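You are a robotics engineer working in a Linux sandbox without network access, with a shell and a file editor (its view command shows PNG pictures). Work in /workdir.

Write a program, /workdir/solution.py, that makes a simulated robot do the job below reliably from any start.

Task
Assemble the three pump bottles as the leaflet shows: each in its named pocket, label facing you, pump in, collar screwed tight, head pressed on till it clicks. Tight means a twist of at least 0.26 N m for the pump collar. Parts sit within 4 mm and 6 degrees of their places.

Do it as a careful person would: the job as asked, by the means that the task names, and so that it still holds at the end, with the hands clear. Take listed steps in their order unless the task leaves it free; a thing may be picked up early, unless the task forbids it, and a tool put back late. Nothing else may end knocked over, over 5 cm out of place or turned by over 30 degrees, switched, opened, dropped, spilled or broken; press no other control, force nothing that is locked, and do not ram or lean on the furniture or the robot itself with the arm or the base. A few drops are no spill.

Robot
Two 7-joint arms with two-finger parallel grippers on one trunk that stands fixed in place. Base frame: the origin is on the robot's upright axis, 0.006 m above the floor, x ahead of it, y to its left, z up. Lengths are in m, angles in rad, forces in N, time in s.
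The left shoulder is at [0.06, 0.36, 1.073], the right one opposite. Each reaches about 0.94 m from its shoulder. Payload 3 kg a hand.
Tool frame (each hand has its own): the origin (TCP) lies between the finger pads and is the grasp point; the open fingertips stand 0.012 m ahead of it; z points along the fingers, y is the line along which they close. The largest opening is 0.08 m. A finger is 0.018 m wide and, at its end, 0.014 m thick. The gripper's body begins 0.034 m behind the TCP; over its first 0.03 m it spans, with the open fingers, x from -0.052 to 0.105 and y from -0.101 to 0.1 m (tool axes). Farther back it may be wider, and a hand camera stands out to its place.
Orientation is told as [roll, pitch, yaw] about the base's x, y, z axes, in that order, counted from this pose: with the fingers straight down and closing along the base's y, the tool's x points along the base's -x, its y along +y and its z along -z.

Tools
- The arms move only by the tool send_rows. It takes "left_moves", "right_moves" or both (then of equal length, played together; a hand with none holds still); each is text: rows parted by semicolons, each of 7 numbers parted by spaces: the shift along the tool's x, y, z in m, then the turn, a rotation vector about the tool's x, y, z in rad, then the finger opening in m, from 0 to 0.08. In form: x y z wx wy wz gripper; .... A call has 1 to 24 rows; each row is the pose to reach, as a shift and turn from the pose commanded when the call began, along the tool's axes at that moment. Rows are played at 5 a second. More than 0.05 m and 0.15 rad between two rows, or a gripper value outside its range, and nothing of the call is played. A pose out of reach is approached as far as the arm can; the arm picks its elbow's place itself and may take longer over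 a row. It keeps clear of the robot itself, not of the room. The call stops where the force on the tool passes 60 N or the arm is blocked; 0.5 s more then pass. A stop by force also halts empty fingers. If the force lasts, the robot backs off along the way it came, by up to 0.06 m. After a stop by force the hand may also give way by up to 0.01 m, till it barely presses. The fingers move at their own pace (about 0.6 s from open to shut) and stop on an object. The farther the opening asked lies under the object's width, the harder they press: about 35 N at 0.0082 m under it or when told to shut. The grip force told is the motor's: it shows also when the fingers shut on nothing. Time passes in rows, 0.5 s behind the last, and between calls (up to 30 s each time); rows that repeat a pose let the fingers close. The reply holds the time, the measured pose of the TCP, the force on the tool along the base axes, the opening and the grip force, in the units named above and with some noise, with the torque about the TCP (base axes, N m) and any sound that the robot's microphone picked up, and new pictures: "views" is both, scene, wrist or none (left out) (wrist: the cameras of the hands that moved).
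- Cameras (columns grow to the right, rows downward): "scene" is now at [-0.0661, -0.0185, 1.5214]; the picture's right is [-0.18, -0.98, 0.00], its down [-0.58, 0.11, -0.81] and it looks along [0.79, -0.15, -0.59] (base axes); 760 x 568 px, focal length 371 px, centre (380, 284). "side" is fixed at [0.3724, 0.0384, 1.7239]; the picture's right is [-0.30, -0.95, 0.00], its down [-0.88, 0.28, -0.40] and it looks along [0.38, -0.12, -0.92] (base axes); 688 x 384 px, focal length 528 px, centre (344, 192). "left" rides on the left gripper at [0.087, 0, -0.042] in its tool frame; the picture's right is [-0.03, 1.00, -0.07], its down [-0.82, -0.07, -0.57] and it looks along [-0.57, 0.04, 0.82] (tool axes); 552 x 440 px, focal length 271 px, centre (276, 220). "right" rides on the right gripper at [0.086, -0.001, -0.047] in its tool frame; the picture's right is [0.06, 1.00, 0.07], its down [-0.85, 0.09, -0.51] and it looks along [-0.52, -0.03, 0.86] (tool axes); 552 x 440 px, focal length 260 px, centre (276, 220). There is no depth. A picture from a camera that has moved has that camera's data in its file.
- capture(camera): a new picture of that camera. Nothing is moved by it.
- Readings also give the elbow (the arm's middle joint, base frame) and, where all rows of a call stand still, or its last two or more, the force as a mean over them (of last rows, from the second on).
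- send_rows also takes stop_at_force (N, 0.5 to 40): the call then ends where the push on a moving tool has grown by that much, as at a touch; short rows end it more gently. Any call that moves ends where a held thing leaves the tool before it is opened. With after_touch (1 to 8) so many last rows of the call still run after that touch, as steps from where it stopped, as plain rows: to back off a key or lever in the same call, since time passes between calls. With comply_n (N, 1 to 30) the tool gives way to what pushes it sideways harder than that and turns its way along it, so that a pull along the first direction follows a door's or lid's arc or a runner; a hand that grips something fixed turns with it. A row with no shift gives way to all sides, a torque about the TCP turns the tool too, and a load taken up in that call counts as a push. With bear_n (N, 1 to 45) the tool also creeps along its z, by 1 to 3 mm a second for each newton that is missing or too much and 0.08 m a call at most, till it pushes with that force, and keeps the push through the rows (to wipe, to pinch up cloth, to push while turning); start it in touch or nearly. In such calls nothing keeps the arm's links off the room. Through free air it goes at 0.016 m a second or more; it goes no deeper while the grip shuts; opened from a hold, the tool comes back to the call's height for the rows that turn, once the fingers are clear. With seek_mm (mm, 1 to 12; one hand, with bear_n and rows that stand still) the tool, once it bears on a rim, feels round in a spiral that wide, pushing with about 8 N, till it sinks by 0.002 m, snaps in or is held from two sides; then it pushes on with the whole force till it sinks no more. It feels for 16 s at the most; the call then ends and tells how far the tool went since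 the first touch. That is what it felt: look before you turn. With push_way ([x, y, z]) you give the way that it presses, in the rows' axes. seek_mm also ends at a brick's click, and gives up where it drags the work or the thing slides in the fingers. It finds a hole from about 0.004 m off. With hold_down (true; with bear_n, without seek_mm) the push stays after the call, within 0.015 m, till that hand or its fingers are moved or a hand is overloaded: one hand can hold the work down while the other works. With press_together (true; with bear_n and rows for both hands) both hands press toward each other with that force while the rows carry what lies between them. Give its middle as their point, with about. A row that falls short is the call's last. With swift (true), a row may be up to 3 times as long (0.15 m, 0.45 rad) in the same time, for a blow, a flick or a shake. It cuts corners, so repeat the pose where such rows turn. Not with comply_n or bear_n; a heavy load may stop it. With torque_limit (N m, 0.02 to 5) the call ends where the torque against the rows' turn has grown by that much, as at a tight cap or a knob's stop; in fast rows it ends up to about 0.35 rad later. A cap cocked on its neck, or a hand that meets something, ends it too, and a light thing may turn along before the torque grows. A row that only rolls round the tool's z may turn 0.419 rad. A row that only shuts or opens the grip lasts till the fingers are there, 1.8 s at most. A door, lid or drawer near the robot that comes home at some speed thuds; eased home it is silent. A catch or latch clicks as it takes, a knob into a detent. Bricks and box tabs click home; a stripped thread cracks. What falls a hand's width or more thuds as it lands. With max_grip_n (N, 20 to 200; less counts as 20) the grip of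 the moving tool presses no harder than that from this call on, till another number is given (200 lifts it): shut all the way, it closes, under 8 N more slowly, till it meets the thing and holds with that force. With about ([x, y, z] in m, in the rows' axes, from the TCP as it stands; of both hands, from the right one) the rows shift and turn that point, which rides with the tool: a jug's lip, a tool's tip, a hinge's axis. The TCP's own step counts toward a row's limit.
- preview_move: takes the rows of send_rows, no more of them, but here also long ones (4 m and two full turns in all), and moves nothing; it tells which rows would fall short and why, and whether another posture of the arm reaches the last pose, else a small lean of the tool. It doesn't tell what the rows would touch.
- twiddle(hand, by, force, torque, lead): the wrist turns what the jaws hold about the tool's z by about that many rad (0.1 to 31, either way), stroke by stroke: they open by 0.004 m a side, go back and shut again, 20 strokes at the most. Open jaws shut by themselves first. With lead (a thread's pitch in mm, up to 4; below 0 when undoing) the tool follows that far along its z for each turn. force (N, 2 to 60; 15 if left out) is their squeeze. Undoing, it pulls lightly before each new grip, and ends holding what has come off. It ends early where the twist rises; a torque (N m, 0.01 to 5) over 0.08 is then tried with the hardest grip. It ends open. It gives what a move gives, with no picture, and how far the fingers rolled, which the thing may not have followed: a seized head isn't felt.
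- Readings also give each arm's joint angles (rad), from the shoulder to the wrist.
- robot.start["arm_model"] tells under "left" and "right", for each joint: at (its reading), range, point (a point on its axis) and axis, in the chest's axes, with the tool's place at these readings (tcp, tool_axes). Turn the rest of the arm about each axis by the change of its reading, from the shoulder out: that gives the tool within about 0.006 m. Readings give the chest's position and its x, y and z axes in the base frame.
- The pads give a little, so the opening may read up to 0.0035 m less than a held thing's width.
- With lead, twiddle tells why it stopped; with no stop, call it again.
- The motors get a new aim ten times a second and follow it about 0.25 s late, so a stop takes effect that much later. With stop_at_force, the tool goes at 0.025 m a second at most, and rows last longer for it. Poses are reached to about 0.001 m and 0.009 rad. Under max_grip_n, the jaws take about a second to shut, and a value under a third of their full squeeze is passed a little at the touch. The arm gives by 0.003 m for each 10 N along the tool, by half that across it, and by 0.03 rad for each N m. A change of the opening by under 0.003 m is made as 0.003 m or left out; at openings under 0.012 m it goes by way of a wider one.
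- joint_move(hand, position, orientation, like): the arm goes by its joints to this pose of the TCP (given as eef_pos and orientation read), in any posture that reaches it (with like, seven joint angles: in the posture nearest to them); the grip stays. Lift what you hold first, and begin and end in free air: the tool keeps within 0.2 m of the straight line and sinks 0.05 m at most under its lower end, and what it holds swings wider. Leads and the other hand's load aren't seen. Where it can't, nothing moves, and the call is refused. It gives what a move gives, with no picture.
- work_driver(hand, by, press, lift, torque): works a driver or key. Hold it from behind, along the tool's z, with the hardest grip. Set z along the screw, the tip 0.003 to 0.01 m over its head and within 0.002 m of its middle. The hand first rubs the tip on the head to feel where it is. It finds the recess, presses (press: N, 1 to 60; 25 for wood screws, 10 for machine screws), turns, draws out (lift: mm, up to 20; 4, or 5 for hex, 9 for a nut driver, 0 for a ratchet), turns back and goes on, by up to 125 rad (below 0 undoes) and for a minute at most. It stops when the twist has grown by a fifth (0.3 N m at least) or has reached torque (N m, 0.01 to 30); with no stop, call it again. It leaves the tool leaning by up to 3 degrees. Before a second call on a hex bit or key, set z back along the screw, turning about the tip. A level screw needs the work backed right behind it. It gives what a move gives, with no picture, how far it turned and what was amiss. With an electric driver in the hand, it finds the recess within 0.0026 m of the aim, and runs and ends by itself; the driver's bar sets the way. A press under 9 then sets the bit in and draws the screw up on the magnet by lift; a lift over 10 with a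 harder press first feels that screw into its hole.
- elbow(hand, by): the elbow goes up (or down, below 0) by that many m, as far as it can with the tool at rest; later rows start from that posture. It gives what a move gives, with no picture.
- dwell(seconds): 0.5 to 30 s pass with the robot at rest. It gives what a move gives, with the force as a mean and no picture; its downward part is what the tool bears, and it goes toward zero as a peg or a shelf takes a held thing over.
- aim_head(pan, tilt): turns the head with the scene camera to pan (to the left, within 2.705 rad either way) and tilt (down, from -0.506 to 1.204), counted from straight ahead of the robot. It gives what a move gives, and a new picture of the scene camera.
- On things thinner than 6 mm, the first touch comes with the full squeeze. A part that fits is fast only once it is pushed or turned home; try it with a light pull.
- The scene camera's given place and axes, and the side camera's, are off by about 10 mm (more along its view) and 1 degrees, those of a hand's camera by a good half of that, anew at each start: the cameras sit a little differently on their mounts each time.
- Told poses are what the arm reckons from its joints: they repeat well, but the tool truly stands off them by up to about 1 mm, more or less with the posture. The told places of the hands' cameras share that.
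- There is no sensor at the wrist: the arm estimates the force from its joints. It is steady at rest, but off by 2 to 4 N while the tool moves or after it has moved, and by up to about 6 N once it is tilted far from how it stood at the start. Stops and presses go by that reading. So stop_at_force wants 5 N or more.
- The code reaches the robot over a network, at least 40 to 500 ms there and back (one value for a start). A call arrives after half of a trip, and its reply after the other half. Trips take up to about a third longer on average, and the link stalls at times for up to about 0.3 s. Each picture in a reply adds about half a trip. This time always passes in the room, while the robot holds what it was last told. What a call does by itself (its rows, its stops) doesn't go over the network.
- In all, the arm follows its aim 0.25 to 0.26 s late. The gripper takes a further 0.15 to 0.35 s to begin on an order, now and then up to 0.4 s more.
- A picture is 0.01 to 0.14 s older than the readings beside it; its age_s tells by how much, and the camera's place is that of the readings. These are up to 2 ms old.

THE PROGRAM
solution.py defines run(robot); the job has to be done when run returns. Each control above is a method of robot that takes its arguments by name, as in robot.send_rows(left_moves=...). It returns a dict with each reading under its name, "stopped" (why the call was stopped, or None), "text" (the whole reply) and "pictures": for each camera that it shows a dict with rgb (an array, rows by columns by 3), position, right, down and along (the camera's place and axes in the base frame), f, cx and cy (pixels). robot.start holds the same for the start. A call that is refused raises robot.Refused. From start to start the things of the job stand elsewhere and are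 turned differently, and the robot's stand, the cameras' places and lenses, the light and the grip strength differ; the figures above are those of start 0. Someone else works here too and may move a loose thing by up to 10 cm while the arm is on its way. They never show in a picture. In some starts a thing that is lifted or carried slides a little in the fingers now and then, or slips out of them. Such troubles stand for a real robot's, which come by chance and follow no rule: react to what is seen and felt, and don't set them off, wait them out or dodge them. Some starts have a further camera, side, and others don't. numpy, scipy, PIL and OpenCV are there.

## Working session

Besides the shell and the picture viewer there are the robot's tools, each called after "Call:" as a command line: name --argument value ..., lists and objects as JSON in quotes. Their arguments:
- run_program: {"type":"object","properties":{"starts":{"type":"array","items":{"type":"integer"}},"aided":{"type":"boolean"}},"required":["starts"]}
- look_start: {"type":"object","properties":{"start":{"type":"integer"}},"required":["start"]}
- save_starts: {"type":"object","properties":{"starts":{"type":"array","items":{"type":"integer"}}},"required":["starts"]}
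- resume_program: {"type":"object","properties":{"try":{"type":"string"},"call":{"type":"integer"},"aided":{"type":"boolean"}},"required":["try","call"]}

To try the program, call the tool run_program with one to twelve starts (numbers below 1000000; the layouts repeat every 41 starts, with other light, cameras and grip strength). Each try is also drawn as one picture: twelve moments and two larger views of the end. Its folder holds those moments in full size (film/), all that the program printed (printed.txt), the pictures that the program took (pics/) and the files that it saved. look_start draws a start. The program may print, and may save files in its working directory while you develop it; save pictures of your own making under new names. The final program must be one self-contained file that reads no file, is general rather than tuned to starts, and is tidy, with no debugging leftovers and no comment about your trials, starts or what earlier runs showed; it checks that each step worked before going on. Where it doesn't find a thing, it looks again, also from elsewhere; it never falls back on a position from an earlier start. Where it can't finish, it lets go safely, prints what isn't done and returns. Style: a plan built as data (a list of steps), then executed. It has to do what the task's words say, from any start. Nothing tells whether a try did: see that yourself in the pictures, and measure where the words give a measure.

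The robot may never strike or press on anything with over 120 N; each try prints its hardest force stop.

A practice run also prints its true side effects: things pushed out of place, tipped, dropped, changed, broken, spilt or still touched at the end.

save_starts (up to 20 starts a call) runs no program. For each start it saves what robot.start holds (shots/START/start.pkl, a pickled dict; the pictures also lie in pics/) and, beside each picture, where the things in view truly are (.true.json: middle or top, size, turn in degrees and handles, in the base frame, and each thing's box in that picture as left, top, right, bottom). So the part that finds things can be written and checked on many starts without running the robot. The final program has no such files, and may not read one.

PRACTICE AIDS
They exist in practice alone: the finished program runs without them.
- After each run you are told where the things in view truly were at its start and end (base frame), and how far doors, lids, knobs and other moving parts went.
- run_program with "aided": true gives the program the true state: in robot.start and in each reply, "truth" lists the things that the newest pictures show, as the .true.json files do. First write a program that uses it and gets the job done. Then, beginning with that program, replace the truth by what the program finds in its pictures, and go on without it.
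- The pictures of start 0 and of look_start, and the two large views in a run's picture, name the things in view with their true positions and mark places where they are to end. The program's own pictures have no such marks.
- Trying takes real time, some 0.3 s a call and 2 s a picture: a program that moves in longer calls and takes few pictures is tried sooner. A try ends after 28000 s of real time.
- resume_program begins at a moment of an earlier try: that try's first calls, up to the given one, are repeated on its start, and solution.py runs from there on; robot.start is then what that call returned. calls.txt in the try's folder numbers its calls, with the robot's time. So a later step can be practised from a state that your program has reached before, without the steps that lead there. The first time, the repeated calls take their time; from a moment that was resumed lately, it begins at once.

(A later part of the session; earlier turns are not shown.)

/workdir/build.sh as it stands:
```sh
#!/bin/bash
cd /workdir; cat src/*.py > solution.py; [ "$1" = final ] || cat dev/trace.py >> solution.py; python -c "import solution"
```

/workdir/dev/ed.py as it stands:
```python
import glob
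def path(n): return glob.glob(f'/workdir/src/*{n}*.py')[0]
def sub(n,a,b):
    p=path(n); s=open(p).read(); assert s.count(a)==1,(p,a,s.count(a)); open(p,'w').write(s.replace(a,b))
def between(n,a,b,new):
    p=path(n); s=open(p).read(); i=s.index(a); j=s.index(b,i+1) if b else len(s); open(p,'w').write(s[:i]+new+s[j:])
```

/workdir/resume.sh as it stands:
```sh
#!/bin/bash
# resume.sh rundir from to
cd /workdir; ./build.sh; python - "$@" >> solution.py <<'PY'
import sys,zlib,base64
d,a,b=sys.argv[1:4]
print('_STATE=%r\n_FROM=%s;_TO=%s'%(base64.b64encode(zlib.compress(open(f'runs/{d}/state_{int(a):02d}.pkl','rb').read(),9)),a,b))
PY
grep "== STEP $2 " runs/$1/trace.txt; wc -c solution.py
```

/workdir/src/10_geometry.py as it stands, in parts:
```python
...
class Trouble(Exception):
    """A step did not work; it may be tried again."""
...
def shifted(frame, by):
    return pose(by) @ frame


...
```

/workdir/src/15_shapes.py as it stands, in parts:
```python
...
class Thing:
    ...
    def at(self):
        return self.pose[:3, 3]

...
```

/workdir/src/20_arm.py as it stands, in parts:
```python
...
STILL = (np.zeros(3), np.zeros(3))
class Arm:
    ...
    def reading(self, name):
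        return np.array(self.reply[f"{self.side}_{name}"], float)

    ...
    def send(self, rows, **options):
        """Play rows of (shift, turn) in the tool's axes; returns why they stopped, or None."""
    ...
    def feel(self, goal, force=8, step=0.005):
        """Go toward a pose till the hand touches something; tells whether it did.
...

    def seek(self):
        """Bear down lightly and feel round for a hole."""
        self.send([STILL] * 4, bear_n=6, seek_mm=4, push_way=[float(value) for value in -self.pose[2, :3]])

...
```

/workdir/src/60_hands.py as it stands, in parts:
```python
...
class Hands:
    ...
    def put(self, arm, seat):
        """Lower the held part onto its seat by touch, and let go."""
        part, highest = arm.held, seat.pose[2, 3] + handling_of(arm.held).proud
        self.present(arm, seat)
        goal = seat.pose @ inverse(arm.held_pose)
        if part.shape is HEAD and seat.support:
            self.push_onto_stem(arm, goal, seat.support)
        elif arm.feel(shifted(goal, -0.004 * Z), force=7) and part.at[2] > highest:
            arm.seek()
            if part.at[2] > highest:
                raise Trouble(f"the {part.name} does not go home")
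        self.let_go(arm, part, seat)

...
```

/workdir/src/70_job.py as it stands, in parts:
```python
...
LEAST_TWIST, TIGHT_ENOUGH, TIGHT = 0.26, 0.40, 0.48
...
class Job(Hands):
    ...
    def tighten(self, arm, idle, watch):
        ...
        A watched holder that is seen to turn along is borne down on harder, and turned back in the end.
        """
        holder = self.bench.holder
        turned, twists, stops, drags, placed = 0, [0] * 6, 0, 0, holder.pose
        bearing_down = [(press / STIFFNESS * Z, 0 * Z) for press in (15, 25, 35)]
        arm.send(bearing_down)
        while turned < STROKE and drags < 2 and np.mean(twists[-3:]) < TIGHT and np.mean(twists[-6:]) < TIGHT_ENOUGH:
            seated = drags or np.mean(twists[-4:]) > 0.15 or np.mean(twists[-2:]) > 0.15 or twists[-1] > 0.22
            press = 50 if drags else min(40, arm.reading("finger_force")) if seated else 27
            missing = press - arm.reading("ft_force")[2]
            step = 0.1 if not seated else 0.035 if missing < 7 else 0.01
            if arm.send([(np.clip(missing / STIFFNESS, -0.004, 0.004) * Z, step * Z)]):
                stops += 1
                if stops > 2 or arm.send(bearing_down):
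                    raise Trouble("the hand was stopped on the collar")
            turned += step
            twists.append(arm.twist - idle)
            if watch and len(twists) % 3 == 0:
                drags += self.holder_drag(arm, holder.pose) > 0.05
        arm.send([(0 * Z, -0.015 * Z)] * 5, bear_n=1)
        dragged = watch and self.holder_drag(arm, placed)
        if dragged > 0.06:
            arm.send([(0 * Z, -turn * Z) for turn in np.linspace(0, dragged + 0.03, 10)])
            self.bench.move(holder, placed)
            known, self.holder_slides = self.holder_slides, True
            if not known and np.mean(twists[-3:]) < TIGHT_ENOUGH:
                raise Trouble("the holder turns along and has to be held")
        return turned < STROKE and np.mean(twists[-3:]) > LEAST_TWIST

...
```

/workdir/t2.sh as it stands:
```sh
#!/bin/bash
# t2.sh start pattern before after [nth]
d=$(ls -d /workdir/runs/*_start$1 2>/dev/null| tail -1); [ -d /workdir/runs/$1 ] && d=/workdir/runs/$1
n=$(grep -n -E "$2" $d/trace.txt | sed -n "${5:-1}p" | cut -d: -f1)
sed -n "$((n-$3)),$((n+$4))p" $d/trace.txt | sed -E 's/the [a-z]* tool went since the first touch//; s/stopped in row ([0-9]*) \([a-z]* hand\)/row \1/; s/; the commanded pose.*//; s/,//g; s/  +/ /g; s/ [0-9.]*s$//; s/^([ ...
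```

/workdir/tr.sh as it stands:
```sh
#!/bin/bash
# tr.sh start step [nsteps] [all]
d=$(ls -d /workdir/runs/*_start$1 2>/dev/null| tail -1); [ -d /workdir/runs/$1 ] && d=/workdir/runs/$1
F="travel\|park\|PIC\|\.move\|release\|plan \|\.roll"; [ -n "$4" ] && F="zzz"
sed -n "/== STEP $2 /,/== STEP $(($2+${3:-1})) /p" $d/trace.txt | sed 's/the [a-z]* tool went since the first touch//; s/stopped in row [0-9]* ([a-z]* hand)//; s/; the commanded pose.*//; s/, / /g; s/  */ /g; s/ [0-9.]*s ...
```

```bash
cd /workdir && for x in "034_start238 612" "038_start238 691" "033_start231 168" "034_start239 126"; do set -- $x; echo "== $x"; sed -n "$(($2-7)),$(($2+18))p" runs/$1/trace.txt | grep -v "PIC\|travel\|\.move" | sed -E 's/the [a-z]* tool went since the first touch//; s/stopped in row ([0-9]*) \([a-z]* hand\)/row \1/; s/; the commanded pose.*//; s/,//g; s/  +/ /g; s/ [0-9.]*s$//; s/^([0-9]+) [0-9.]+ ([lr]) [a-z_]*\./\1 \2 /; s/(\[| |-)0\./\1./g' | cut -c1-130; done
```

```text
== 034_start238 612
 spot first head True .72 moved [ . -. .] -.0 no truth
479 r reach.feel [.661 -.1807 .7623] [-.002 -.101 .192] F [.9 .5 1.8] M .18 w .0347 0
480 r take.grip [.661 -.1807 .7621] [-.002 -.101 .183] F [.7 -.3 1.2] M .06 w .0245 43
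 inhand first head .53 [ 2.6 -.9 -.6] [-. . -.] no truth
 spot holder True .77 moved [-.1 -1. . ] .1 no truth
 spot brown bottle True .76 moved [ .1 -.3 . ] .0 no truth
488 r push_onto_stem.feel [.6213 .2026 .924] [-.009 -.103 -.045] F [.1 -.3 1.8] M .08 w .0245 43 TOUCH
490 r push_onto_stem.feel [.621 .1971 .9238] [.0 -.103 -.039] F [.1 1.8 1.0] M -.03 w .0245 43 TOUCH
492 r push_onto_stem.feel [.6191 .1975 .9222] [.0 -.103 -.039] F [.7 -.1 1.0] M .07 w .0245 43 TOUCH
493 r shove.feel [.6192 .1978 .9146] [.006 -.105 -.045] F [.0 -1.0 5.1] M .05 w .0245 43 heard: snap TOUCH
494 r let_go.release [.6192 .1974 .9133] [.005 -.096 -.045] F [-1.0 1.1 .1] M -.12 w .0507 0
 spot holder True .75 moved [-.1 . . ] .0 no truth
 axis first head .65 [-. -.2 .5] -.3 no truth
== 038_start238 691
 spot second head True .66 moved [. . .] -.0 no truth
536 r reach.feel [.645 -.0871 .7666] [.005 -.302 2.381] F [-.2 1.5 2.2] M .12 w .035 0
537 r take.grip [.6449 -.087 .7666] [.001 -.297 2.387] F [-.2 1.5 2.7] M .08 w .0241 43
 inhand second head .65 [ 3.6 -. -.6] [ . . -.] no truth
 spot holder True .75 moved [-. -.1 . ] .3 no truth
 spot blue bottle True .78 moved [ .2 -. . ] .0 no truth
543 r push_onto_stem.feel [.6121 .0283 .9297] [.002 -.298 .49] F [.9 1.6 .4] M -.06 w .0241 43 TOUCH
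545 r push_onto_stem.feel [.6132 .0249 .9294] [.002 -.298 .49] F [-.2 1.4 .4] M .06 w .0241 44 TOUCH
546 r shove.feel [.6145 .0277 .9234] [.004 -.323 .491] F [.3 1.9 3.2] M -.05 w .0245 42 TOUCH
547 r let_go.release [.6145 .0277 .9233] [.004 -.321 .49] F [.2 1.9 1.3] M -.04 w .0503 0
 spot holder True .65 moved [.3 .6 . ] .0 no truth
 axis second head .29 [ .3 -.5 7.4] -4.1 no truth
550 r let_go.feel [.6145 .0281 .9231] [.003 -.321 .49] F [-.1 1.2 .6] M -.11 w .0503 0
551 r let_go.feel [.608 .0232 .9208] [.003 -.323 .491] F [.4 1.5 -.1] M -.1 w .0503 0
== 033_start231 168
 spot green bottle True .75 moved [1. 3.4 . ] 6.7 err [ 4. 3.9 -5.1] yaw 1 tilt 0/0
117 r reach.feel [.6744 .0842 .8699] [-.003 -.002 .658] F [1.3 -1.2 1.5] M .02 w .0495 0
118 r take.grip [.6746 .0841 .87] [-.002 -.002 .658] F [1.2 -1.3 1.4] M .02 w .029 63
 inhand green bottle .72 [ 5. -.1 -5.9] [ . -. .] err [.3 .3 1.1] yaw 1 tilt 0/1
 spot holder True .76 moved [.7 .4 . ] .0 err [.6 .4 .5] yaw -0 tilt 0/0
 inhand green bottle .71 [ . -.1 .4] [. . .] err [ .3 -.4 1.1] yaw 1 tilt 0/1
 spot holder True .79 moved [. . .] .0 err [.6 .4 .5] yaw -0 tilt 0/0
124 r put.feel [.6752 .084 .8701] [-.002 .0 .641] F [-.5 .8 2.0] M -.02 w .029 64 TOUCH
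125 r let_go.release [.6752 .084 .8701] [-.002 .0 .641] F [-.5 .9 1.7] M -.03 w .055 0
 spot holder True .77 moved [.2 .1 . ] -.0 err [.8 .5 .5] yaw -0 tilt 0/0
 axis green bottle .74 [ . -.1 .4] -1.1 err [.8 .4 .7] yaw -0 tilt 0/0
 spot holder True .81 moved [.2 .2 . ] .1 err [1. .7 .5] yaw -0 tilt 0/0
 label green bottle [1.3 . . . ]
== STEP 4 stand the left bottle in its pocket after call 130
== 034_start239 126
 spot blue bottle True .72 moved [-. 1.9 . ] .1 no truth
91 r reach.feel [.6051 .0282 .8641] [.001 .002 .667] F [.9 1.2 .9] M .16 w .049 0
92 r take.grip [.6053 .0278 .8642] [.0 .001 .677] F [.2 .7 1.3] M .12 w .0287 57
 inhand blue bottle .70 [ 5.5 -.2 -5.9] [-. -. -.] no truth
 spot holder True .88 moved [.2 .4 . ] .1 no truth
 inhand blue bottle .68 [ . -.4 .2] [-. -. -.] no truth
 spot holder True .90 moved [ .1 -.5 . ] -.0 no truth
99 r put.feel [.6061 .0284 .8641] [-.002 .0 .66] F [1.3 .9 -.3] M .16 w .0287 57 TOUCH
100 r let_go.release [.6061 .0283 .8641] [-.002 .0 .66] F [1.2 1.3 -.5] M .15 w .0545 0
 spot holder True .84 moved [-. .4 . ] .1 no truth
 axis blue bottle .74 [-.1 .1 .5] -1.1 no truth
 spot holder True .84 moved [-.3 .2 . ] .0 no truth
 label blue bottle [1.3 . . . ]
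```

```bash
cd /workdir && for f in runs/0[3-9]*/trace.txt; do grep -B7 -A1 "put.seek" $f | awk -v f=$(echo $f | cut -d/ -f2) '/inhand/{h=$2" "$3" "$4" "$5$6$7$8} /put.feel/{z=$7} /put.seek/{s=$0; sub(/.*first touch/,"",s); z2=$7; getline; print f,h,z,z2,s,($1=="!!"?"FAIL":"")}'; done | cut -c1-190; ./t2.sh 279 "does not go home" 12 14 | grep -v "PIC\|travel"; ./t2.sh 280 "does not go home" 8 14 | grep -v "PIC\|travel"
```

```text
030_start224 blue bottle 0.74 [-0.0.5-0.3][-0. 0.888] 0.8662] : [-0.0043, 0.0016, 0.0001] 
031_start211 green bottle 0.78 [0.-0.50.1] 0.8946] 0.8726] : [-0.0001, -0.0001, -0.022] stopped in row 4 (left hand): it sank and bears again, or is held from two sides; the commanded pose i
031_start226 brown bottle 0.75 [0.0.90.4][ 0.8875] 0.8651] : [-0.0009, -0.0014, -0.0221] stopped in row 4 (left hand): it sank and bears again, or is held from two sides; the commanded pose 
031_start228 blue bottle 0.63 [0.-0.0.4] 0.8966] 0.8727] : [-0.0005, -0.003, -0.024] stopped in row 4 (left hand): it sank and bears again, or is held from two sides; the commanded pose is n
031_start230 blue bottle 0.75 [0.0.40.1][-0. 0.8992] 0.8742] : [0.0, 0.0007, -0.0252] stopped in row 4 (left hand): it sank and bears again, or is held from two sides; the commanded pose is 
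032_start232 blue bottle 0.80 [-0.0.43.5][ 0.8742] 0.8526] : [0.0023, 0.0003, 0.0003] 
033_start231 brown bottle 0.72 [-0.-0.30.5][-0. 0.9006] 0.8757] : [-0.0011, 0.0008, -0.0247] stopped in row 4 (left hand): it sank and bears again, or is held from two sides; the commanded p
034_start231 brown bottle 0.73 [0.0.4-0.2] 0.8998] 0.8753] : [-0.0017, -0.0017, -0.0242] stopped in row 4 (left hand): it sank and bears again, or is held from two sides; the commanded pose 
034_start236 brown bottle 0.64 [-0.-1.1-1.1][ 0.8849] 0.8632] : [-0.0035, 0.0004, -0.0213] stopped in row 4 (left hand): it sank and bears again, or is held from two sides; the commanded pos
038_start237 green bottle 0.62 [-0.0.4-0.1][ 0.8782] 0.8571] : [-0.0026, 0.0029, 0.0009] 
038_start238 green bottle 0.68 [0.-0.5-1. 0.8905] 0.8672] : [-0.0003, -0.0001, -0.0005] 
038_start238 brown bottle 0.70 [-0.0.8-0.2][0. 0.8903] 0.8669] : [0.0013, 0.0011, -0.0232] stopped in row 4 (left hand): it sank and bears again, or is held from two sides; the commanded pos
038_start240 brown bottle 0.59 [0.0.11.] 0.893] 0.8714] : [-0.0029, 0.0036, -0.0213] stopped in row 4 (left hand): it sank and bears again, or is held from two sides; the commanded pose is n
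038_start241 blue bottle 0.77 [0.-0.5-0.4] 0.8901] 0.8675] : [-0.0003, 0.0001, -0.0223] stopped in row 4 (left hand): it sank and bears again, or is held from two sides; the commanded pose i
038_start241 brown bottle 0.66 [0.0.5-0.3] 0.8897] 0.8681] : [0.0001, -0.0003, -0.0214] stopped in row 4 (left hand): it sank and bears again, or is held from two sides; the commanded pose i
039_start244 brown bottle 0.70 [-0.0.4-1.] 0.8951] 0.8723] : [-0.0021, 0.0047, -0.0005] 
039_start246 green bottle 0.79 [-0.0.30.2][-0. 0.8731] 0.8513] : [-0.0026, 0.0, -0.0214] stopped in row 4 (left hand): it sank and bears again, or is held from two sides; the commanded pose 
039_start246 green bottle 0.72 [0.0.70.3][-0. 0.8738] 0.8524] : [0.0008, -0.0003, -0.0214] stopped in row 4 (left hand): it sank and bears again, or is held from two sides; the commanded pos
039_start250 brown bottle 0.73 [0.-0.5-0.7] 0.8893] 0.8659] : [-0.0006, -0.0001, 0.0003] 
042_start252 green bottle 0.76 [-0.-0.5-0.3][-0. 0.8933] 0.8708] : [-0.001, -0.0003, -0.0225] stopped in row 4 (left hand): it sank and bears again, or is held from two sides; the commanded 
042_start255 blue bottle 0.80 [-0.1.-0.3][ 0.8878] 0.8667] : [-0.0006, 0.0, -0.0209] stopped in row 4 (left hand): it sank and bears again, or is held from two sides; the commanded pose is n
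042_start256 green bottle 0.76 [0.0.50.2][ 0.8808] 0.8605] : [0.0003, -0.0004, 0.0] 
042_start261 green bottle 0.68 [0.-0.11.1] 0.8924] 0.8709] : [0.0004, 0.0003, -0.0213] stopped in row 4 (left hand): it sank and bears again, or is held from two sides; the commanded pose is
042_start262 third pump 0.54 [0.-1.3-1.3] 0.8862] 0.8861] : [-0.0013, 0.0003, -0.0001] FAIL
042_start262 third collar 0.70 [0.1-0.30.9] 0.8953] 0.8818] : [0.0035, 0.0002, -0.0133] stopped in row 4 (right hand): it sank and bears again, or is held from two sides; the commanded pose 
042_start262 second collar 0.67 [-0.3-1.4-1.4][ 0.8951] 0.877] : [0.0015, 0.0024, -0.018] stopped in row 4 (right hand): it sank and bears again, or is held from two sides; the commanded pos
047_start266 green bottle 0.70 [0.0.8-0.8] 0.8927] 0.8688] : [-0.0001, 0.0016, -0.0001] 
047_start266 first collar 0.75 [-3.50.2.1][ 0.8992] 0.8853] : [0.0024, -0.001, -0.0138] stopped in row 4 (right hand): it sank and bears again, or is held from two sides; the commanded pose 
047_start267 brown bottle 0.74 [-0.-0.0.9][-0. 0.8849] 0.8636] : [0.0002, 0.0, 0.0] 
047_start268 blue bottle 0.72 [-0.1.-0.2][-0. 0.8852] 0.8653] : [0.0011, -0.0008, -0.0069] stopped in row 4 (left hand): it sank and bears again, or is held from two sides; the commanded pos
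047_start269 blue bottle 0.71 [-0.-0.50.9][-0. 0.8965] 0.8728] : [0.002, 0.0012, -0.0238] stopped in row 4 (left hand): it sank and bears again, or is held from two sides; the commanded pose
050_start245 blue bottle 0.77 [0.-1.1-1.6] 0.8953] 0.8732] : [0.0001, 0.0007, -0.0001] 
050_start269 blue bottle 0.72 [-0.-0.40.3][-0. 0.8951] 0.8718] : [-0.0018, -0.0005, -0.0233] stopped in row 4 (left hand): it sank and bears again, or is held from two sides; the commanded p
050_start269 brown bottle 0.71 [0.-0.4-0.4] 0.8945] 0.8717] : [-0.0002, -0.0006, -0.0226] stopped in row 4 (left hand): it sank and bears again, or is held from two sides; the commanded pose
050_start270 blue bottle 0.76 [0.0.4-0. 0.8849] 0.8645] : [-0.0008, 0.0023, 0.0005] 
050_start271 blue bottle 0.72 [-0.0.50.4][ 0.897] 0.8729] : [0.0012, -0.0016, -0.0241] stopped in row 4 (left hand): it sank and bears again, or is held from two sides; the commanded pose is
050_start272 green bottle 0.70 [0.1.71.1][ 0.9018] 0.8771] : [0.0003, 0.0048, -0.0246] stopped in row 4 (left hand): it sank and bears again, or is held from two sides; the commanded pose is
051_start277 second collar 0.71 [-3.9-0.12.5][0. 0.8903] 0.8901] : [-0.0004, -0.0006, 0.0] FAIL
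051_start277 second collar 0.72 [0.1-0.40.3] 0.8904] 0.8904] : [-0.0002, 0.0006, 0.0002] FAIL
051_start277 second collar 0.71 [-0.0.2-0.] 0.8906] 0.8904] : [-0.0002, -0.0005, -0.0001] FAIL
051_start277 second collar 0.71 [-0.0.2-0.1][ 0.8904] 0.8901] : [0.0005, 0.0002, 0.0] FAIL
051_start277 second collar 0.74 [-0.-0.1-0.1][-0. 0.8903] 0.8902] : [0.0005, 0.0001, 0.0] FAIL
051_start278 green bottle 0.63 [0.0.-0.] 0.8787] 0.8559] : [0.0001, -0.0002, -0.0223] stopped in row 4 (left hand): it sank and bears again, or is held from two sides; the commanded pose is 
051_start279 first pump 0.69 [0.1-0.21. 0.8893] 0.8892] : [-0.0007, 0.0002, 0.0] FAIL
051_start280 first collar 0.69 [1.2-0.7-3. 0.8861] 0.881] : [-0.003, -0.0004, -0.0046] 
051_start280 third collar 0.71 [1.10.-2.6] 0.8865] 0.8813] : [-0.0029, -0.0024, -0.005] 
051_start280 second collar 0.73 [-1.50.4-1.6][ 0.8858] 0.8861] : [-0.001, -0.0008, 0.0002] FAIL
051_start281 green bottle 0.75 [0.-0.1-0.2] 0.8899] 0.8674] : [0.0002, -0.0007, -0.0223] stopped in row 4 (left hand): it sank and bears again, or is held from two sides; the commanded pose 
051_start282 blue bottle 0.78 [0.0.2-0.3] 0.8887] 0.867] : [-0.0003, 0.0003, -0.0001] 
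051_start284 blue bottle 0.70 [-0.1.2-0.4][-0. 0.8715] 0.8504] : [-0.0003, -0.0003, -0.0205] stopped in row 4 (left hand): it sank and bears again, or is held from two sides; the commanded p
051_start285 green bottle 0.66 [0.0.20.2][ 0.8958] 0.8722] : [-0.0004, -0.0002, 0.0001] 
051_start285 brown bottle 0.72 [-0.0.50.5][ 0.8973] 0.8729] : [-0.0017, -0.0004, -0.0241] stopped in row 4 (left hand): it sank and bears again, or is held from two sides; the commanded pose
107 r take.grip [.7789 -.2116 .8772] [.003 -.103 -.154] F [.6 .2 2.0] M -.06 w .0133 38
108 r take.move [.779 -.2111 1.0003] [.002 -.094 -.145] F [1.5 .4 -.3] M -.25 w .0133 37
 inhand first pump .69 [ .1 -.2 1. ] [-. . .] no truth
 spot holder True .64 moved [-.5 .2 . ] .3 no truth
 spot brown bottle True .64 moved [-.1 .8 . ] .0 no truth
111 r settle.move [.6123 .2026 1.0066] [.0 -.105 .784] F [-.4 -.2 1.1] M -.03 w .0133 38
112 r settle.move [.6121 .2036 1.0065] [.0 -.105 .784] F [.0 -.1 1.2] M -.14 w .0133 38
113 r put.feel [.6115 .2029 .8893] [.005 -.098 .784] F [.6 -.1 2.6] M .02 w .0133 38
114 r put.feel [.6128 .2043 .8893] [.005 -.1 .783] F [-.1 1.4 2.3] M -.03 w .0133 39 TOUCH
115 r put.seek [.6113 .2046 .8892] [.004 -.106 .778] F [.4 -.8 7.4] M -.02 w .0133 38 : [-.0007 .0002 .0]
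!! Trying to put the left pump in: the first pump does not go home.
116 r feel [.6117 .2042 .9556] [.005 -.105 .778] F [1.4 -.1 -.4] M -.21 w .0133 38
 inhand first pump .71 [ .4 -.1 3.6] [. . .] no truth
 spot holder True .60 moved [-.8 3.4 . ] -.6 no truth
 spot brown bottle True .60 moved [.1 . . ] .0 no truth
 inhand first pump .72 [ .1 -.1 .6] [. . .] no truth
 spot holder True .63 moved [.3 .2 . ] .5 no truth
 spot brown bottle True .62 moved [ .3 -.2 . ] .0 no truth
121 r settle.move [.6121 .2067 1.0104] [.002 -.103 .782] F [-.3 1.2 2.2] M -.1 w .0133 38
122 r put.feel [.6108 .2063 .8928] [.002 -.103 .782] F [-1.2 .8 1.4] M .02 w .0133 38
123 r put.feel [.6122 .2065 .8892] [.002 -.103 .782] F [-.3 -.5 1.5] M .13 w .0133 38 TOUCH
 inhand second collar .73 [-1.5 .4 -1.6] [ . . -.] no truth
 spot holder True .59 moved [-.9 1.2 . ] 1.0 no truth
 spot blue bottle True .64 moved [ .1 -.1 . ] .0 no truth
415 r settle.move [.6022 .0266 .9306] [-.002 -.298 .66] F [-1.0 .5 1.3] M -.04 w .0372 44
416 r put.feel [.6027 .0267 .8858] [-.002 -.297 .66] F [-2.7 .6 2.0] M -.04 w .0372 44 TOUCH
417 r put.seek [.6019 .0261 .8861] [.0 -.302 .641] F [1.3 1.4 4.8] M -.01 w .0372 44 : [-.001 -.0008 .0002]
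!! Trying to lay the right collar on: the second collar does not go home.
418 r feel [.6018 .0267 .9532] [.004 -.3 .641] F [-1.1 .6 -.2] M -.11 w .0372 44
 inhand second collar .68 [ .1 -.2 .2] [ . -. .] no truth
 spot holder True .60 moved [-.8 -.6 . ] -.5 no truth
 spot blue bottle True .62 moved [ .1 -.2 . ] .0 no truth
421 r settle.move [.601 .0254 .9293] [.003 -.3 .649] F [-1.1 .6 -.7] M -.09 w .0372 44
422 r settle.move [.6006 .0254 .93] [.003 -.3 .649] F [-1.0 .7 -1.3] M -.08 w .0372 44
423 r put.feel [.6005 .0256 .8806] [.002 -.3 .649] F [.3 1.7 .8] M -.03 w .0372 43 TOUCH
424 r let_go.release [.6006 .0256 .8807] [.007 -.293 .648] F [1.4 .7 .5] M .02 w .0631 0
425 r let_go.move [.6 .0255 .899] [.002 -.3 .649] F [-.3 -.5 -.7] M -.06 w .0631 0
 spot holder True .53 moved [-.7 -.9 . ] -.5 no truth
 axis second collar .63 [-.1 -. 3. ] -.0 no truth
```

```bash
cd /workdir && python dev/tt.py 278:9 2>&1 | tail -70; cat dev/tt.py | head -30
```

```text
278:9
  G7: R6 G0: R-6 G-7: R4 G-11: R0 G2: 4/16 2/19 5/23 -3/24 -6/25 -2/26 -4/26 2/27 -2/27 -6/28 -7/26 4/28 0/25 4/26 11/27 13/26 6/25 6/27 3/28 6/25 21/26 13/27 27/33 20/33 20/40 31/42 25/45 35/48 45/48 46/50 44/49 50/48 41/51 7/3 -3/3
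  G-13: 0/14 12/18 4/22 8/23 15/30 23/36 26/41 30/44 13/46 42/46 11/4 -9/4
  holder .74/-0.9 .62/-0.1 .57/-0.5 .52/-0.6 .48/0.1 .57/-0.2 .56/0.6 .54/-5.9 .48/-0.7 .46/-0.6 .45/-1.7 .23/-6.3 .59/-15.3 .60/-1.2 .55/-4.5 .28/0.2 .74/-1.1
"""tt.py run step: twist/press series of a tightening"""
import sys,re,glob
for a in sys.argv[1:]:
    name,step=a.split(':'); d=glob.glob(f'/workdir/runs/{name}')[0] if 'start' in name else sorted(glob.glob(f'/workdir/runs/*_start{name}'))[-1]
    t=open(d+'/trace.txt').read().split(f'== STEP {step} ')[1].split('== STEP')[0]; o=a
    for l in t.split('\n'):
        m=re.match(r'\d+ \S+ (.) (\S*) \[(.*?)\] \[(.*?)\] F \[(.*?)\] M (\S+) w \S+ (\d+)',l)
        if not m: continue
        F=[float(x) for x in m[5].split(',')]; M=round(float(m[6])*100)
        if m[2].endswith('grip'): o+=f'\n  G{M}:'
        elif m[2].endswith('run_down'): o+=f' R{M}'
        elif 'tighten' in m[2]: o+=f' {M}/{F[2]:.0f}'+'!'*('limit' in l)
    print(re.sub(r'(R-?\d+)\n ',r'\1',o))
    print('  holder',' '.join('%s%s/%s'%('F'*(m[0]=='False'),m[1][1:],m[2]) for m in re.findall(r'spot holder (\w+) (\S+) moved \[.*?\] (\S+)',t)))
```

```bash
cd /workdir && python dev/tf.py 050; python dev/tf.py 051; cat dev/tf.py
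```

```text
245 | l 0.60 0.59 P39 g58 turn -0 | l 0.53 0.57 P42 g59 turn -2 | r 0.63 0.66 P40 g58 turn -4
258 | r 0.45 0.38 P48 g64 turn -10 | r 0.50 0.48 P36 g64 turn -2 | r+ 0.50 0.39 P38 g64 turn -0
269 | l 0.54 0.60 P39 g43 turn 0 | r 0.60 0.62 P41 g43 turn 0 | r 0.57 0.49 P38 g43 turn -0
270 | l 0.56 0.73 P35 g40 turn 1 | r 0.52 0.59 P38 g40 turn -1 | r 0.50 0.56 P41 g40 turn -0
271 | r 0.46 0.53 P36 g54 turn 0 | r 0.56 0.54 P38 g54 turn 0 | r 0.51 0.50 P36 g52 turn -0
272 | l 0.55 0.49 P42 g54 turn -1 | r 0.53 0.47 P41 g56 turn -0 | r 0.52 0.45 P38 g53 turn -0
273 | l 0.54 0.56 P40 g53 turn -1 | l 0.54 0.50 P40 g54 turn 0 | r 0.61 0.65 P39 g54 turn -1
274 | r 0.58 0.55 P38 g55 turn -0 | r 0.50 0.54 P37 g57 turn -0 | r 0.60 0.59 P39 g56 turn -1
275 | r 0.54 0.53 P39 g60 turn -0 | r 0.54 0.59 P38 g59 turn -0 | l 0.52 0.56 P38 g59 turn 0
276 | l 0.47 0.34 P39 g40 turn -1 | l 0.50 0.52 P37 g40 turn -2 | r 0.44 0.42 P38 g40 turn -5
277 | r 0.48 0.48 P41 g59 turn 2 | r 0.52 0.44 P41 g59 turn -1
278 | r 0.32 0.37 P46 g33 turn -39 | r 0.50 0.59 P50 g32 turn -25 | r+ 0.55 0.54 P30 g30 turn -1
279 | l 0.48 0.46 P51 g38 turn -12 | r 0.51 0.52 P50 g36 turn -8 | r+ 0.57 0.54 P34 g38 turn -2
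280 | r 0.51 0.54 P32 g44 turn 2 | r 0.53 0.48 P36 g43 turn -0 | r 0.54 0.52 P38 g40 turn 0
281 | r 0.54 0.55 P37 g54 turn -5 | r 0.56 0.58 P41 g54 turn -1 | r 0.53 0.55 P39 g54 turn -1
282 | l 0.48 0.52 P42 g54 turn -2 | r 0.56 0.61 P38 g54 turn -3 | r 0.52 0.53 P41 g54 turn -4
283 | r 0.56 0.58 P29 g30 turn -0 | l 0.51 0.57 P34 g33 turn 0 | r 0.54 0.61 P31 g33 turn 0
284 | r 0.53 0.56 P38 g54 turn -0 | r 0.53 0.58 P40 g54 turn -0 | r 0.50 0.48 P38 g54 turn -0
285 | l 0.67 0.67 P38 g42 turn -0 | r 0.54 0.58 P37 g41 turn 0 | r 0.59 0.53 P37 g41 turn 0
286 | l 0.53 0.54 P40 g65 turn 0 | l 0.56 0.56 P40 g64 turn -0 | r 0.50 0.50 P38 g65 turn 0
"""tf.py prefix: final twist of each tightening (mean of the last 3 steps minus the mean of the free-running steps), press, holder turn, helper"""
import sys,re,glob,numpy as np
for d in sorted(glob.glob(f'/workdir/runs/{sys.argv[1]}_start*')):
    T=open(d+'/trace.txt').read(); o=d.split('start')[1]
    for step in (9,11,13):
        if f'== STEP {step} ' not in T: continue
        t=T.split(f'== STEP {step} ')[1].split('== STEP')[0]
        R=[(m[1],m[2],float(m[3].split(',')[2]),float(m[4]),int(m[5])) for m in re.finditer(r'\n\d+ \S+ (.) (\S*) \[.*?\] \[.*?\] F \[(.*?)\] M (\S+) w \S+ (\d+)',t)]
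        h=[r for r in R if 'tighten' in r[1]][-1][0]; R=[r for r in R if r[0]==h]
        k=max(i for i,r in enumerate(R) if 'tighten' in r[1] and r[2]>20)
        idle=np.mean([r[3] for r in R if re.search('grip|release|roll_to',r[1])]); after=np.mean([r[3] for r in R[k:] if re.search('release|roll_to',r[1])])
        last=np.mean([r[3] for r in R[k-2:k+1]])
        o+=' | %s%s %.2f %.2f P%.0f g%d turn %.0f'%(h,'+'*('steady' in t),last-idle,last-after,R[k][2],R[k][4],sum(float(x) for x in re.findall(r'spot holder \w+ \S+ moved \[.*?\] (\S+)',t)))
    print(o)
```

```bash
cd /workdir && python dev/tt.py 278:11 278:13 279:9 279:11 258:9 269:9 269:11 269:13 270:9 270:11 270:13; ./t2.sh 278 "limit" 9 6; ./t2.sh 269 "limit" 3 2;  ./t2.sh 270 "limit" 3 2
```

```text
278:11
  G4: R-1 G-4: R4 G3: R3 G-5: R6 G-13: -11/17 -10/24 -6/24 5/24 0/26 -3/24 3/26 -1/26 3/28 3/25 0/29 1/26 2/25 -1/27 -2/28 -5/26 -3/26 -4/28 -2/26 4/28 36/26 27/29 35/31 24/32 33/32 34/39 37/42 39/45 4/3! 5/16 13/22 16/29 23/37 22/42 21/45 35/48 42/47 43/49 52/49 -2/4 -18/3
  G-4: -3/15 20/21 25/22 39/25 29/28 46/35 37/41 37/44 40/46 49/48 42/47 40/50 56/50 1/3 -22/3
  holder .76/-0.1 .59/-0.8 .58/-0.3 .54/-0.2 .52/-0.1 .56/0.1 .54/-0.1 .52/-0.0 .54/-2.9 .54/-0.9 .49/-1.4 .51/-1.0 .51/-0.3 .35/0.3 .58/-8.2 .57/-0.1 .58/-2.8 .57/-4.4 .41/1.1 .73/-2.8
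278:13
  G17:
  G-9: R-1 G-3: R0 G0: R-6 G-9: R-10 G-11: -10/17 -8/19 -6/23 -6/25 -8/28 -11/26 -8/28 -13/26 -10/25 -6/27 -10/26 -3/27 -9/27 -5/27 -1/26 -4/27 5/27 5/27 4/25 4/28 29/27 35/30 31/32 28/32 25/32 23/32 24/32 26/33 23/33 11/33 15/24 -10/2
  G-17: -9/17 15/20 14/24 -18/21 29/24 32/27 42/30 47/29 55/30 -2/2
  holder .65/-0.1 .75/0.1 .72/-1.0
279:9
  G-14: R21 G-10: R0 G-2: R17 G4: R9 G-1: -2/20 -14/23 9/24 6/26 -3/27 2/27 12/25 5/26 4/25 6/29 9/27 3/27 -1/27 13/26 9/26 -6/26 -4/28 -9/25 -2/29 0/28 12/28 14/25 -7/26 8/28 -2/28 -5/1
  G-4: 6/19 -9/22 4/24 5/26 0/26 1/24 -3/27 -10/28 11/27 8/29 8/26 8/26 -1/26 -2/26 -1/28 7/25 6/28 23/25 15/34 4/39 -7/29 -5/28 -6/28 2/25 20/28 40/30 44/34 11/2
  G3: 2/19 18/22 21/26 32/32 32/39 36/36 32/44 41/50 42/48 53/48 52/51 -1/3 -4/4
  holder .77/0.5 .61/-0.5 .57/-0.1 .62/-0.0 .49/0.1 .56/-0.2 .59/0.1 .57/-0.0 .60/-0.2 .60/0.5 .61/-0.1 .60/0.0 .61/-0.4 .53/0.2 .57/-0.1 .57/0.2 .59/-0.2 .55/0.1 .58/0.3 .61/-10.6 .59/-0.4 .57/-0.3 .57/-0.2 .77/-1.2
279:11
  G-1: R-3 G-7: R-5 G-16: R0 G3: R2 G-6: 2/16 -5/21 1/24 7/25 13/27 -7/27 -5/25 -4/25 -8/27 -4/25 1/27 -1/26 7/25 0/26 -10/28 -1/28 1/27 -4/28 4/25 -10/26 -1/27 3/26 6/28 3/27 -1/26 -7/1
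  G-10: -9/18 0/22 -10/23 2/26 -7/25 5/25 -2/26 1/29 -5/25 -11/28 -5/27 3/26 -3/30 -11/25 6/27 5/26 1/26 5/26 12/26 2/27 8/28 -4/27 12/27 43/26 30/31 38/33 33/35 -7/1
  G-8: -7/18 35/20 22/27 -5/32 -3/35 10/42 0/44 24/46 55/47 -32/38 20/50 50/52 63/50 1/3 -21/5
  holder .72/-0.7 .55/-1.3 .59/-0.6 .55/0.4 .45/0.2 .56/-0.0 .58/0.5 .52/0.1 .56/-0.4 .55/0.5 .56/-0.8 .57/-0.2 .57/0.4 .42/0.1 .54/-0.2 .57/0.7 .51/-0.5 .54/-0.3 .43/0.3 .58/-4.1 .58/0.0 .55/-0.6 .55/0.2 .44/-0.2 .70/-1.6
258:9
  G31: R24 G-5: R16 G12: R20 G3: R20 G17: 21/18 19/23 16/25 19/26 7/25 18/28 23/26 28/28 5/26 19/25 4/27 14/26 20/26 12/27 4/26 19/27 -2/26 22/26 18/26 13/28 28/29 23/24 2/29 23/26 15/27 17/1
  G18: 18/17 21/19 25/25 11/24 13/26 21/28 33/26 23/25 6/26 16/26 24/28 24/27 18/28 36/27 15/27 18/28 1/26 20/26 12/26 10/24 23/28 14/25 27/26 22/26 26/28 21/2
  G22: 23/16 21/20 24/24 5/26 18/27 15/25 18/27 17/26 27/25 24/26 35/26 43/27 40/34 55/35 52/36 42/37 58/45 66/47 60/48 24/4 -5/2
  holder .74/0.6 .51/-0.8 .44/-0.2 .51/0.1 .38/-0.3 .49/0.2 .54/-0.1 .46/0.3 .50/-0.7 .42/-0.4 .51/1.0 .52/-0.5 .53/-0.0 .44/0.3 .53/0.1 .54/0.1 .47/0.4 .53/0.2 .49/-0.9 .52/0.7 .51/-0.2 .53/-0.1 .53/-0.5 .39/-3.4 .38/-3.7 .22/-1.3 .72/-0.6
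269:9
  G-7: R-15 G-23: R-5 G-9: R-21 G-16: R-21 G-21: -11/20 -7/23 -21/24 -2/26 -23/28 -16/26 -15/28 -25/27 -17/26 -6/27 -15/27 -17/28 -1/28 -31/27 -32/26 -16/26 -8/27 -20/28 -20/28 -16/26 -7/27 -18/28 -15/26 -16/25 -13/28 -28/0
  G-13: -14/17 3/24 -23/26 -14/26 -2/27 -23/26 -26/25 -21/27 -7/27 -17/28 -21/26 -2/25 -8/1! -13/21 3/25 0/25 14/34 23/38 36/40 54/39 -33/1
  holder .77/0.7 .63/-0.4 .63/0.1 .60/0.1 .55/-0.3 .59/-0.0 .62/0.2 .67/0.0 .62/-0.2 .63/0.1 .63/0.1 .62/-0.0 .65/0.1 .62/-0.1 .55/0.0 .59/-0.7 .60/0.3 .76/0.3
269:11
  G3: R-21 G-1: R-3 G-5: R-2 G-10: R0 G-2: -6/17 -5/22 -4/24 2/25 -14/27 -2/26 -22/25 -10/28 -2/27 -21/26 -10/26 -14/26 -17/27 -10/26 -7/27 0/26 -1/26 8/25 5/27 4/27 1/26 -3/28 0/26 -10/28 -24/26 -16/2
  G-7: -7/14 -10/23 -13/24 -8/24 -4/27 7/24 -11/27 -17/27 -6/27 4/27 -1/25 -14/27 -21/28 -3/26 47/29 41/34 49/36 71/41 -13/0
  holder .76/-0.0 .60/0.3 .60/-0.1 .61/0.3 .53/-0.6 .68/0.3 .62/0.0 .58/-0.1 .60/-0.0 .57/-0.0 .63/0.2 .62/-0.1 .64/0.4 .55/-0.7 .69/0.3 .72/0.6 .76/-0.6
269:13
  G-2: R11 G-5: R-7 G-15: R3 G-26: R-11 G2: 9/16 -1/23 -13/25 -9/26 -11/26 -4/26 -5/28 -7/27 -10/26 -19/27 -17/25 -12/28 -19/27 -7/26 3/27 3/28 -12/27 -21/25 -16/26 -8/27 -8/27 -18/26 -12/27 -8/27 8/26 -3/2
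  G-11: -11/17 -32/21 -13/23 -17/25 -13/28 -21/28 1/26 17/25 9/33 12/37 10/39 -3/39 2/32 -6/31 -9/27 -5/26 14/27 48/26 49/35 56/38 -6/3
  holder .77/-0.1 .60/-0.2 .63/0.5 .55/-0.2 .59/-0.2 .64/-0.7 .64/0.6 .58/0.2 .59/0.3 .56/-0.5 .62/0.2 .65/0.4 .67/-0.3 .59/0.0 .65/0.6 .67/-0.7 .69/-0.3 .76/0.2
270:9
  G-19: R-20 G-33: R-26 G-26: R-29 G-4: R-13 G-34: -19/17 -24/24 -24/25 -51/27 -7/27 -10/27 -25/28 -31/27 -15/28 -18/28 -30/27 -19/26 -29/28 -29/26 -26/26 -33/29 -13/28 3/26 2/34 2/38 -8/39 -28/39 -29/38 -24/32 -33/28 -16/30 -2/26 19/27 -11/3
  G-15: -21/21 0/23 26/24 29/33 36/35 -9/1
  holder .75/0.7 .57/-0.2 .57/-0.0 .57/0.8 .54/-1.4 .54/0.4 .56/-0.1 .57/0.1 .62/0.2 .59/0.1 .60/-0.0 .55/0.0 .53/0.1 .76/-0.1
270:11
  G5: R-4 G0: R-11 G-18: R-6 G-1: R5 G3: 2/15 -9/20 6/24 3/25 3/24 6/26 -2/26 12/26 7/26 -2/27 -4/29 -5/26 -12/27 1/27 -10/26 9/26 -6/27 4/26 3/24 6/27 14/26 27/28 28/33 29/35 30/38 44/39 48/39 47/40 49/38 13/2
  holder .78/-0.4 .55/-0.2 .62/-0.3 .59/0.6 .48/-0.1 .56/-0.6 .61/0.3 .54/0.4 .54/-0.1 .54/0.1 .57/-0.1 .72/-0.4
270:13
  G-2: R1 G20: R-19 G-18: R-12 G10: R5 G3: 6/14 -1/21 2/24 -4/25 1/25 10/27 16/26 0/28 -10/27 -22/27 -7/28 2/27 -6/25 -3/26 2/25 -1/28 16/25 -21/27 -12/25 -19/27 -13/28 -5/26 -18/0! -11/18 -12/22 25/24 -4/1
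  G-16: -17/16 41/22 38/28 41/32 36/36 51/38 50/41 10/2
  holder .78/0.5 .49/0.7 .54/-0.4 .54/-0.5 .51/0.4 .57/0.0 .61/-0.4 .61/-0.2 .61/0.0 .61/-0.0 .58/0.3 .57/-0.2 .58/-0.1 .74/-0.1
433 r tighten [.614 .0977 .8587] [-.005 -.017 .695] F [.5 .1 32.3] M .24 w .0339 33
434 r tighten [.614 .0974 .8587] [-.003 -.019 .667] F [.6 -.7 32.2] M .33 w .0339 33
435 PIC right tighten.holder_drag.picture
 spot holder True .54 moved [.4 . . ] -2.9 no truth
436 r tighten [.6144 .0978 .8587] [-.005 -.021 .658] F [-1.7 -2.6 38.8] M .34 w .0339 33
437 r tighten [.6154 .0975 .8586] [-.003 -.023 .648] F [-.9 -.7 41.8] M .37 w .0339 33
438 r tighten [.6159 .0977 .8586] [-.003 -.023 .64] F [-1.8 -2.1 44.7] M .39 w .0339 33
439 PIC right tighten.holder_drag.picture
 spot holder True .54 moved [1.5 .3 . ] -.9 no truth
440 r tighten [.6156 .098 .8544] [.0 -.019 .621] F [1.5 -1.0 3.3] M .04 w .0339 33 row 1: the force on the tool passed its limit at 90 N (the readings are from after the
441 r tighten [.6171 .0993 .8543] [.0 -.021 .62] F [.7 -1.9 16.4] M .05 w .0339 33
442 r tighten [.6179 .0998 .8544] [.0 -.023 .616] F [.2 -2.6 22.5] M .13 w .0339 33
443 r tighten [.6181 .0999 .8544] [.0 -.022 .611] F [-.9 -2.9 29.3] M .16 w .0339 33
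444 PIC right tighten.holder_drag.picture
 spot holder True .49 moved [3.4 2.9 . ] -1.4 no truth
445 r tighten [.6195 .1008 .8545] [.0 -.024 .6] F [-.8 -3.7 37.0] M .23 w .0339 33
 spot holder True .65 moved [ .5 -.2 . ] .1 no truth
273 l tighten [.6411 .1632 .8766] [.0 -.009 -1.389] F [-3.2 4.1 26.1] M -.21 w .035 42
274 l tighten [.6412 .1631 .8766] [.0 -.007 -1.487] F [-2.5 4.6 25.2] M -.02 w .035 43
275 l tighten [.6418 .1631 .8767] [-.005 -.003 -1.513] F [-.6 1.4 .8] M -.08 w .035 43 row 1: the force on the tool passed its limit at 60 N (the readings are from after the 
276 l tighten [.6418 .1631 .8765] [-.003 -.003 -1.513] F [-5.9 4.6 20.6] M -.13 w .035 42
277 PIC left tighten.holder_drag.picture
399 r tighten [.6275 .096 .8651] [.0 -.016 .786] F [-6.7 -5.1 25.7] M -.05 w .0328 40
400 PIC right tighten.holder_drag.picture
 spot holder True .61 moved [-.1 .2 . ] -.2 no truth
401 r tighten [.6277 .0961 .8652] [.003 -.014 .766] F [-1.7 -3.3 .3] M -.18 w .0326 39 row 1: the force on the tool passed its limit at 60 N (the readings are from after the
402 r tighten [.6276 .096 .865] [.003 -.018 .766] F [-7.1 -6.9 17.9] M -.11 w .0326 39
403 r tighten [.6279 .0958 .865] [.007 -.017 .667] F [-8.0 -9.0 21.7] M -.12 w .0326 39
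```

```bash
cd /workdir/dev && python - <<'E'
from ed import *
sub('70','''            press = 50 if drags else min(40, arm.reading("finger_force")) if seated else 27
''','''            press = min(40, arm.reading("finger_force")) + 8 * drags if seated else 27
''')
sub('70','''            if not known and np.mean(twists[-3:]) < TIGHT_ENOUGH:
                raise Trouble("the holder turns along and has to be held")''','''            if not known and np.mean(twists[-3:]) < TIGHT:
                raise Trouble("the holder turns along")''')
sub('20','''    def seek(self):
        """Bear down lightly and feel round for a hole."""
        self.send([STILL] * 4, bear_n=6, seek_mm=4, push_way''','''    def seek(self, width_mm):
        """Bear down lightly and feel round for a hole."""
        self.send([STILL] * 4, bear_n=6, seek_mm=width_mm, push_way''')
sub('60','''        elif arm.feel(shifted(goal, -0.004 * Z), force=7) and part.at[2] > highest:
            arm.seek()
            if part.at[2] > highest:''','''        elif arm.feel(shifted(goal, -0.004 * Z), force=7):
            for width_mm in (4, 9):
                if part.at[2] > highest:
                    arm.seek(width_mm)
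            if part.at[2] > highest:''')
E
cd ..; for f in src/*.py; do echo "$f: $(head -3 $f | cut -c1-20 | tr '\n' '|')  ... $(tail -c 20 $f | od -c | tail -2 | head -1)"; done; ./resume.sh 051_start277 12 13
```

```text
src/10_geometry.py: """Assemble three pu||The holder is set do|  ... 0000020   O   W   N  \n
src/15_shapes.py: |# ------------------||  ... 0000020   ]   )   ]  \n
src/16_parts.py: |# ------------------|# Nominal sizes; the|  ... 0000020   )   )   ]  \n
src/20_arm.py: ||# ------------------|  ... 0000020   (   )   )  \n
src/30_vision.py: |# ------------------||  ... 0000020   g   s   )  \n
src/40_bench.py: |# ------------------||  ... 0000020   a   p   s  \n
src/50_plan.py: |# ------------------||  ... 0000020   o   o   l  \n
src/60_hands.py: ||# ------------------|  ... 0000020   r   m   )  \n
src/70_job.py: ||# ------------------|  ... 0000020   .   "   )  \n
== STEP 12 lay the right collar on after call 442
129002 solution.py
```

Call:
resume_program --try "051_start277" --call 442 --aided true

```text
start 277: the program ran to its end; ended at 729 s after 14 calls; force stops 0; side effects: none; picture: runs/052_start277/film.png
truly, at the start (base frame, m): stone bottle holder middle [0.821, 0.021, 0.76], turned -174.0 degrees; brown shampoo bottle middle [0.787, 0.322, 0.803], turned 47.0 degrees; pump with dip tube middle [0.723, -0.169, 0.822], turned -89.0 degrees; green conditioner bottle middle [0.714, 0.226, 0.803], turned 134.0 degrees; pump with dip tube middle [0.722, -0.239, 0.822], turned 13.0 degrees; blue body wash bottle middle [0.667, 0.356, 0.803], turned -27.0 degrees; pump with dip tube middle [0.721, -0.31, 0.822], turned 99.0 degrees; pump collar middle [0.639, -0.187, 0.756], turned 178.0 degrees; pump head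 middle [0.602, -0.15, 0.759], turned -115.0 degrees; pump collar middle [0.677, -0.227, 0.756], turned 82.0 degrees; pump head middle [0.586, -0.265, 0.759], turned -162.0 degrees; pump collar middle [0.67, -0.307, 0.756], turned 142.0 degrees; pump head middle [0.609, -0.327, 0.759], turned -78.0 degrees; pump tray middle [0.661, -0.239, 0.8], turned -91.0 degrees; bottle tray middle [0.739, 0.293, 0.752], turned -84.0 degrees
truly, at the end (base frame, m): stone bottle holder middle [0.609, 0.018, 0.76], turned -90.0 degrees; brown shampoo bottle middle [0.61, 0.097, 0.807], turned -90.0 degrees; pump with dip tube middle [0.609, -0.061, 0.828], turned -82.0 degrees; green conditioner bottle middle [0.609, 0.018, 0.807], turned -90.0 degrees; pump with dip tube middle [0.609, 0.097, 0.828], turned 57.0 degrees; blue body wash bottle middle [0.61, -0.061, 0.807], turned -90.0 degrees; pump with dip tube middle [0.609, 0.018, 0.828], turned 123.0 degrees; pump collar middle [0.61, 0.097, 0.858], turned 91.0 degrees; pump head middle [0.602, -0.15, 0.759], turned -115.0 degrees; pump collar middle [0.61, -0.061, 0.865], turned 90.0 degrees; pump head middle [0.586, -0.265, 0.759], turned -162.0 degrees; pump collar middle [0.609, 0.018, 0.858], turned 39.0 degrees; pump head middle [0.609, -0.327, 0.759], turned -78.0 degrees; pump tray middle [0.661, -0.239, 0.8], turned -91.0 degrees; bottle tray middle [0.739, 0.293, 0.752], turned -84.0 degrees
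clock 728.7 calls 14 cpu 3
```

```bash
cd /workdir && ./tr.sh 052_start277 12 1; grep -n "width_mm\|8 \* drags\|holder turns along" src/*.py
```

```text
== STEP 12 lay the right collar on after call 0
2 spot second collar True 0.76 moved [-0. 0. 0.] 0.0 err [-0.6 0.8 0. ] yaw 0 tilt 0/0
4 710.9 r take.reach.feel [0.6763 -0.2265 0.7652] [-0.002 -0.402 -0.138] F [-0.7 -1.2 -1.0] M 0.07 w 0.0426 0
5 712.8 r bring.take.grip [0.6763 -0.2264 0.7653] [-0.002 -0.402 -0.138] F [-0.6 -1.3 -1.5] M 0.09 w 0.033 58
8 inhand second collar 0.67 [0.1 0.3 0.2] [-0. -0. 0.] err [-0.5 0.8 -0.2] yaw 0 tilt 0/0
8 spot holder True 0.74 moved [ 0.3 -0.2 0. ] 0.5 err [-0.4 0.7 0.2] yaw 0 tilt 0/0
8 spot blue bottle True 0.71 moved [-0.1 0.1 0. ] 0.0 err [0.2 1.3 0. ] yaw 1 tilt 0/0
10 723.7 r deliver.put.feel [0.6091 -0.06 0.8746] [-0.005 -0.407 0.007] F [-0.9 -0.4 -0.1] M 0.02 w 0.033 59 TOUCH
13 spot holder True 0.58 moved [-0.5 -0.4 0. ] -0.0 err [-0.8 0.3 0.2] yaw 0 tilt 0/0
 axis second collar 0.62 [ 0.1 -0.1 1.5] -0.0 err [-1.2 0.6 0.7] yaw 0 tilt 0/0
!! clock 728.7 calls 14 cpu 3
src/20_arm.py:179:    def seek(self, width_mm):
src/20_arm.py:181:        self.send([STILL] * 4, bear_n=6, seek_mm=width_mm, push_way=[float(value) for value in -self.pose[2, :3]])
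src/60_hands.py:144:            for width_mm in (4, 9):
src/60_hands.py:146:                    arm.seek(width_mm)
src/70_job.py:224:            press = min(40, arm.reading("finger_force")) + 8 * drags if seated else 27
src/70_job.py:242:                raise Trouble("the holder turns along")
```

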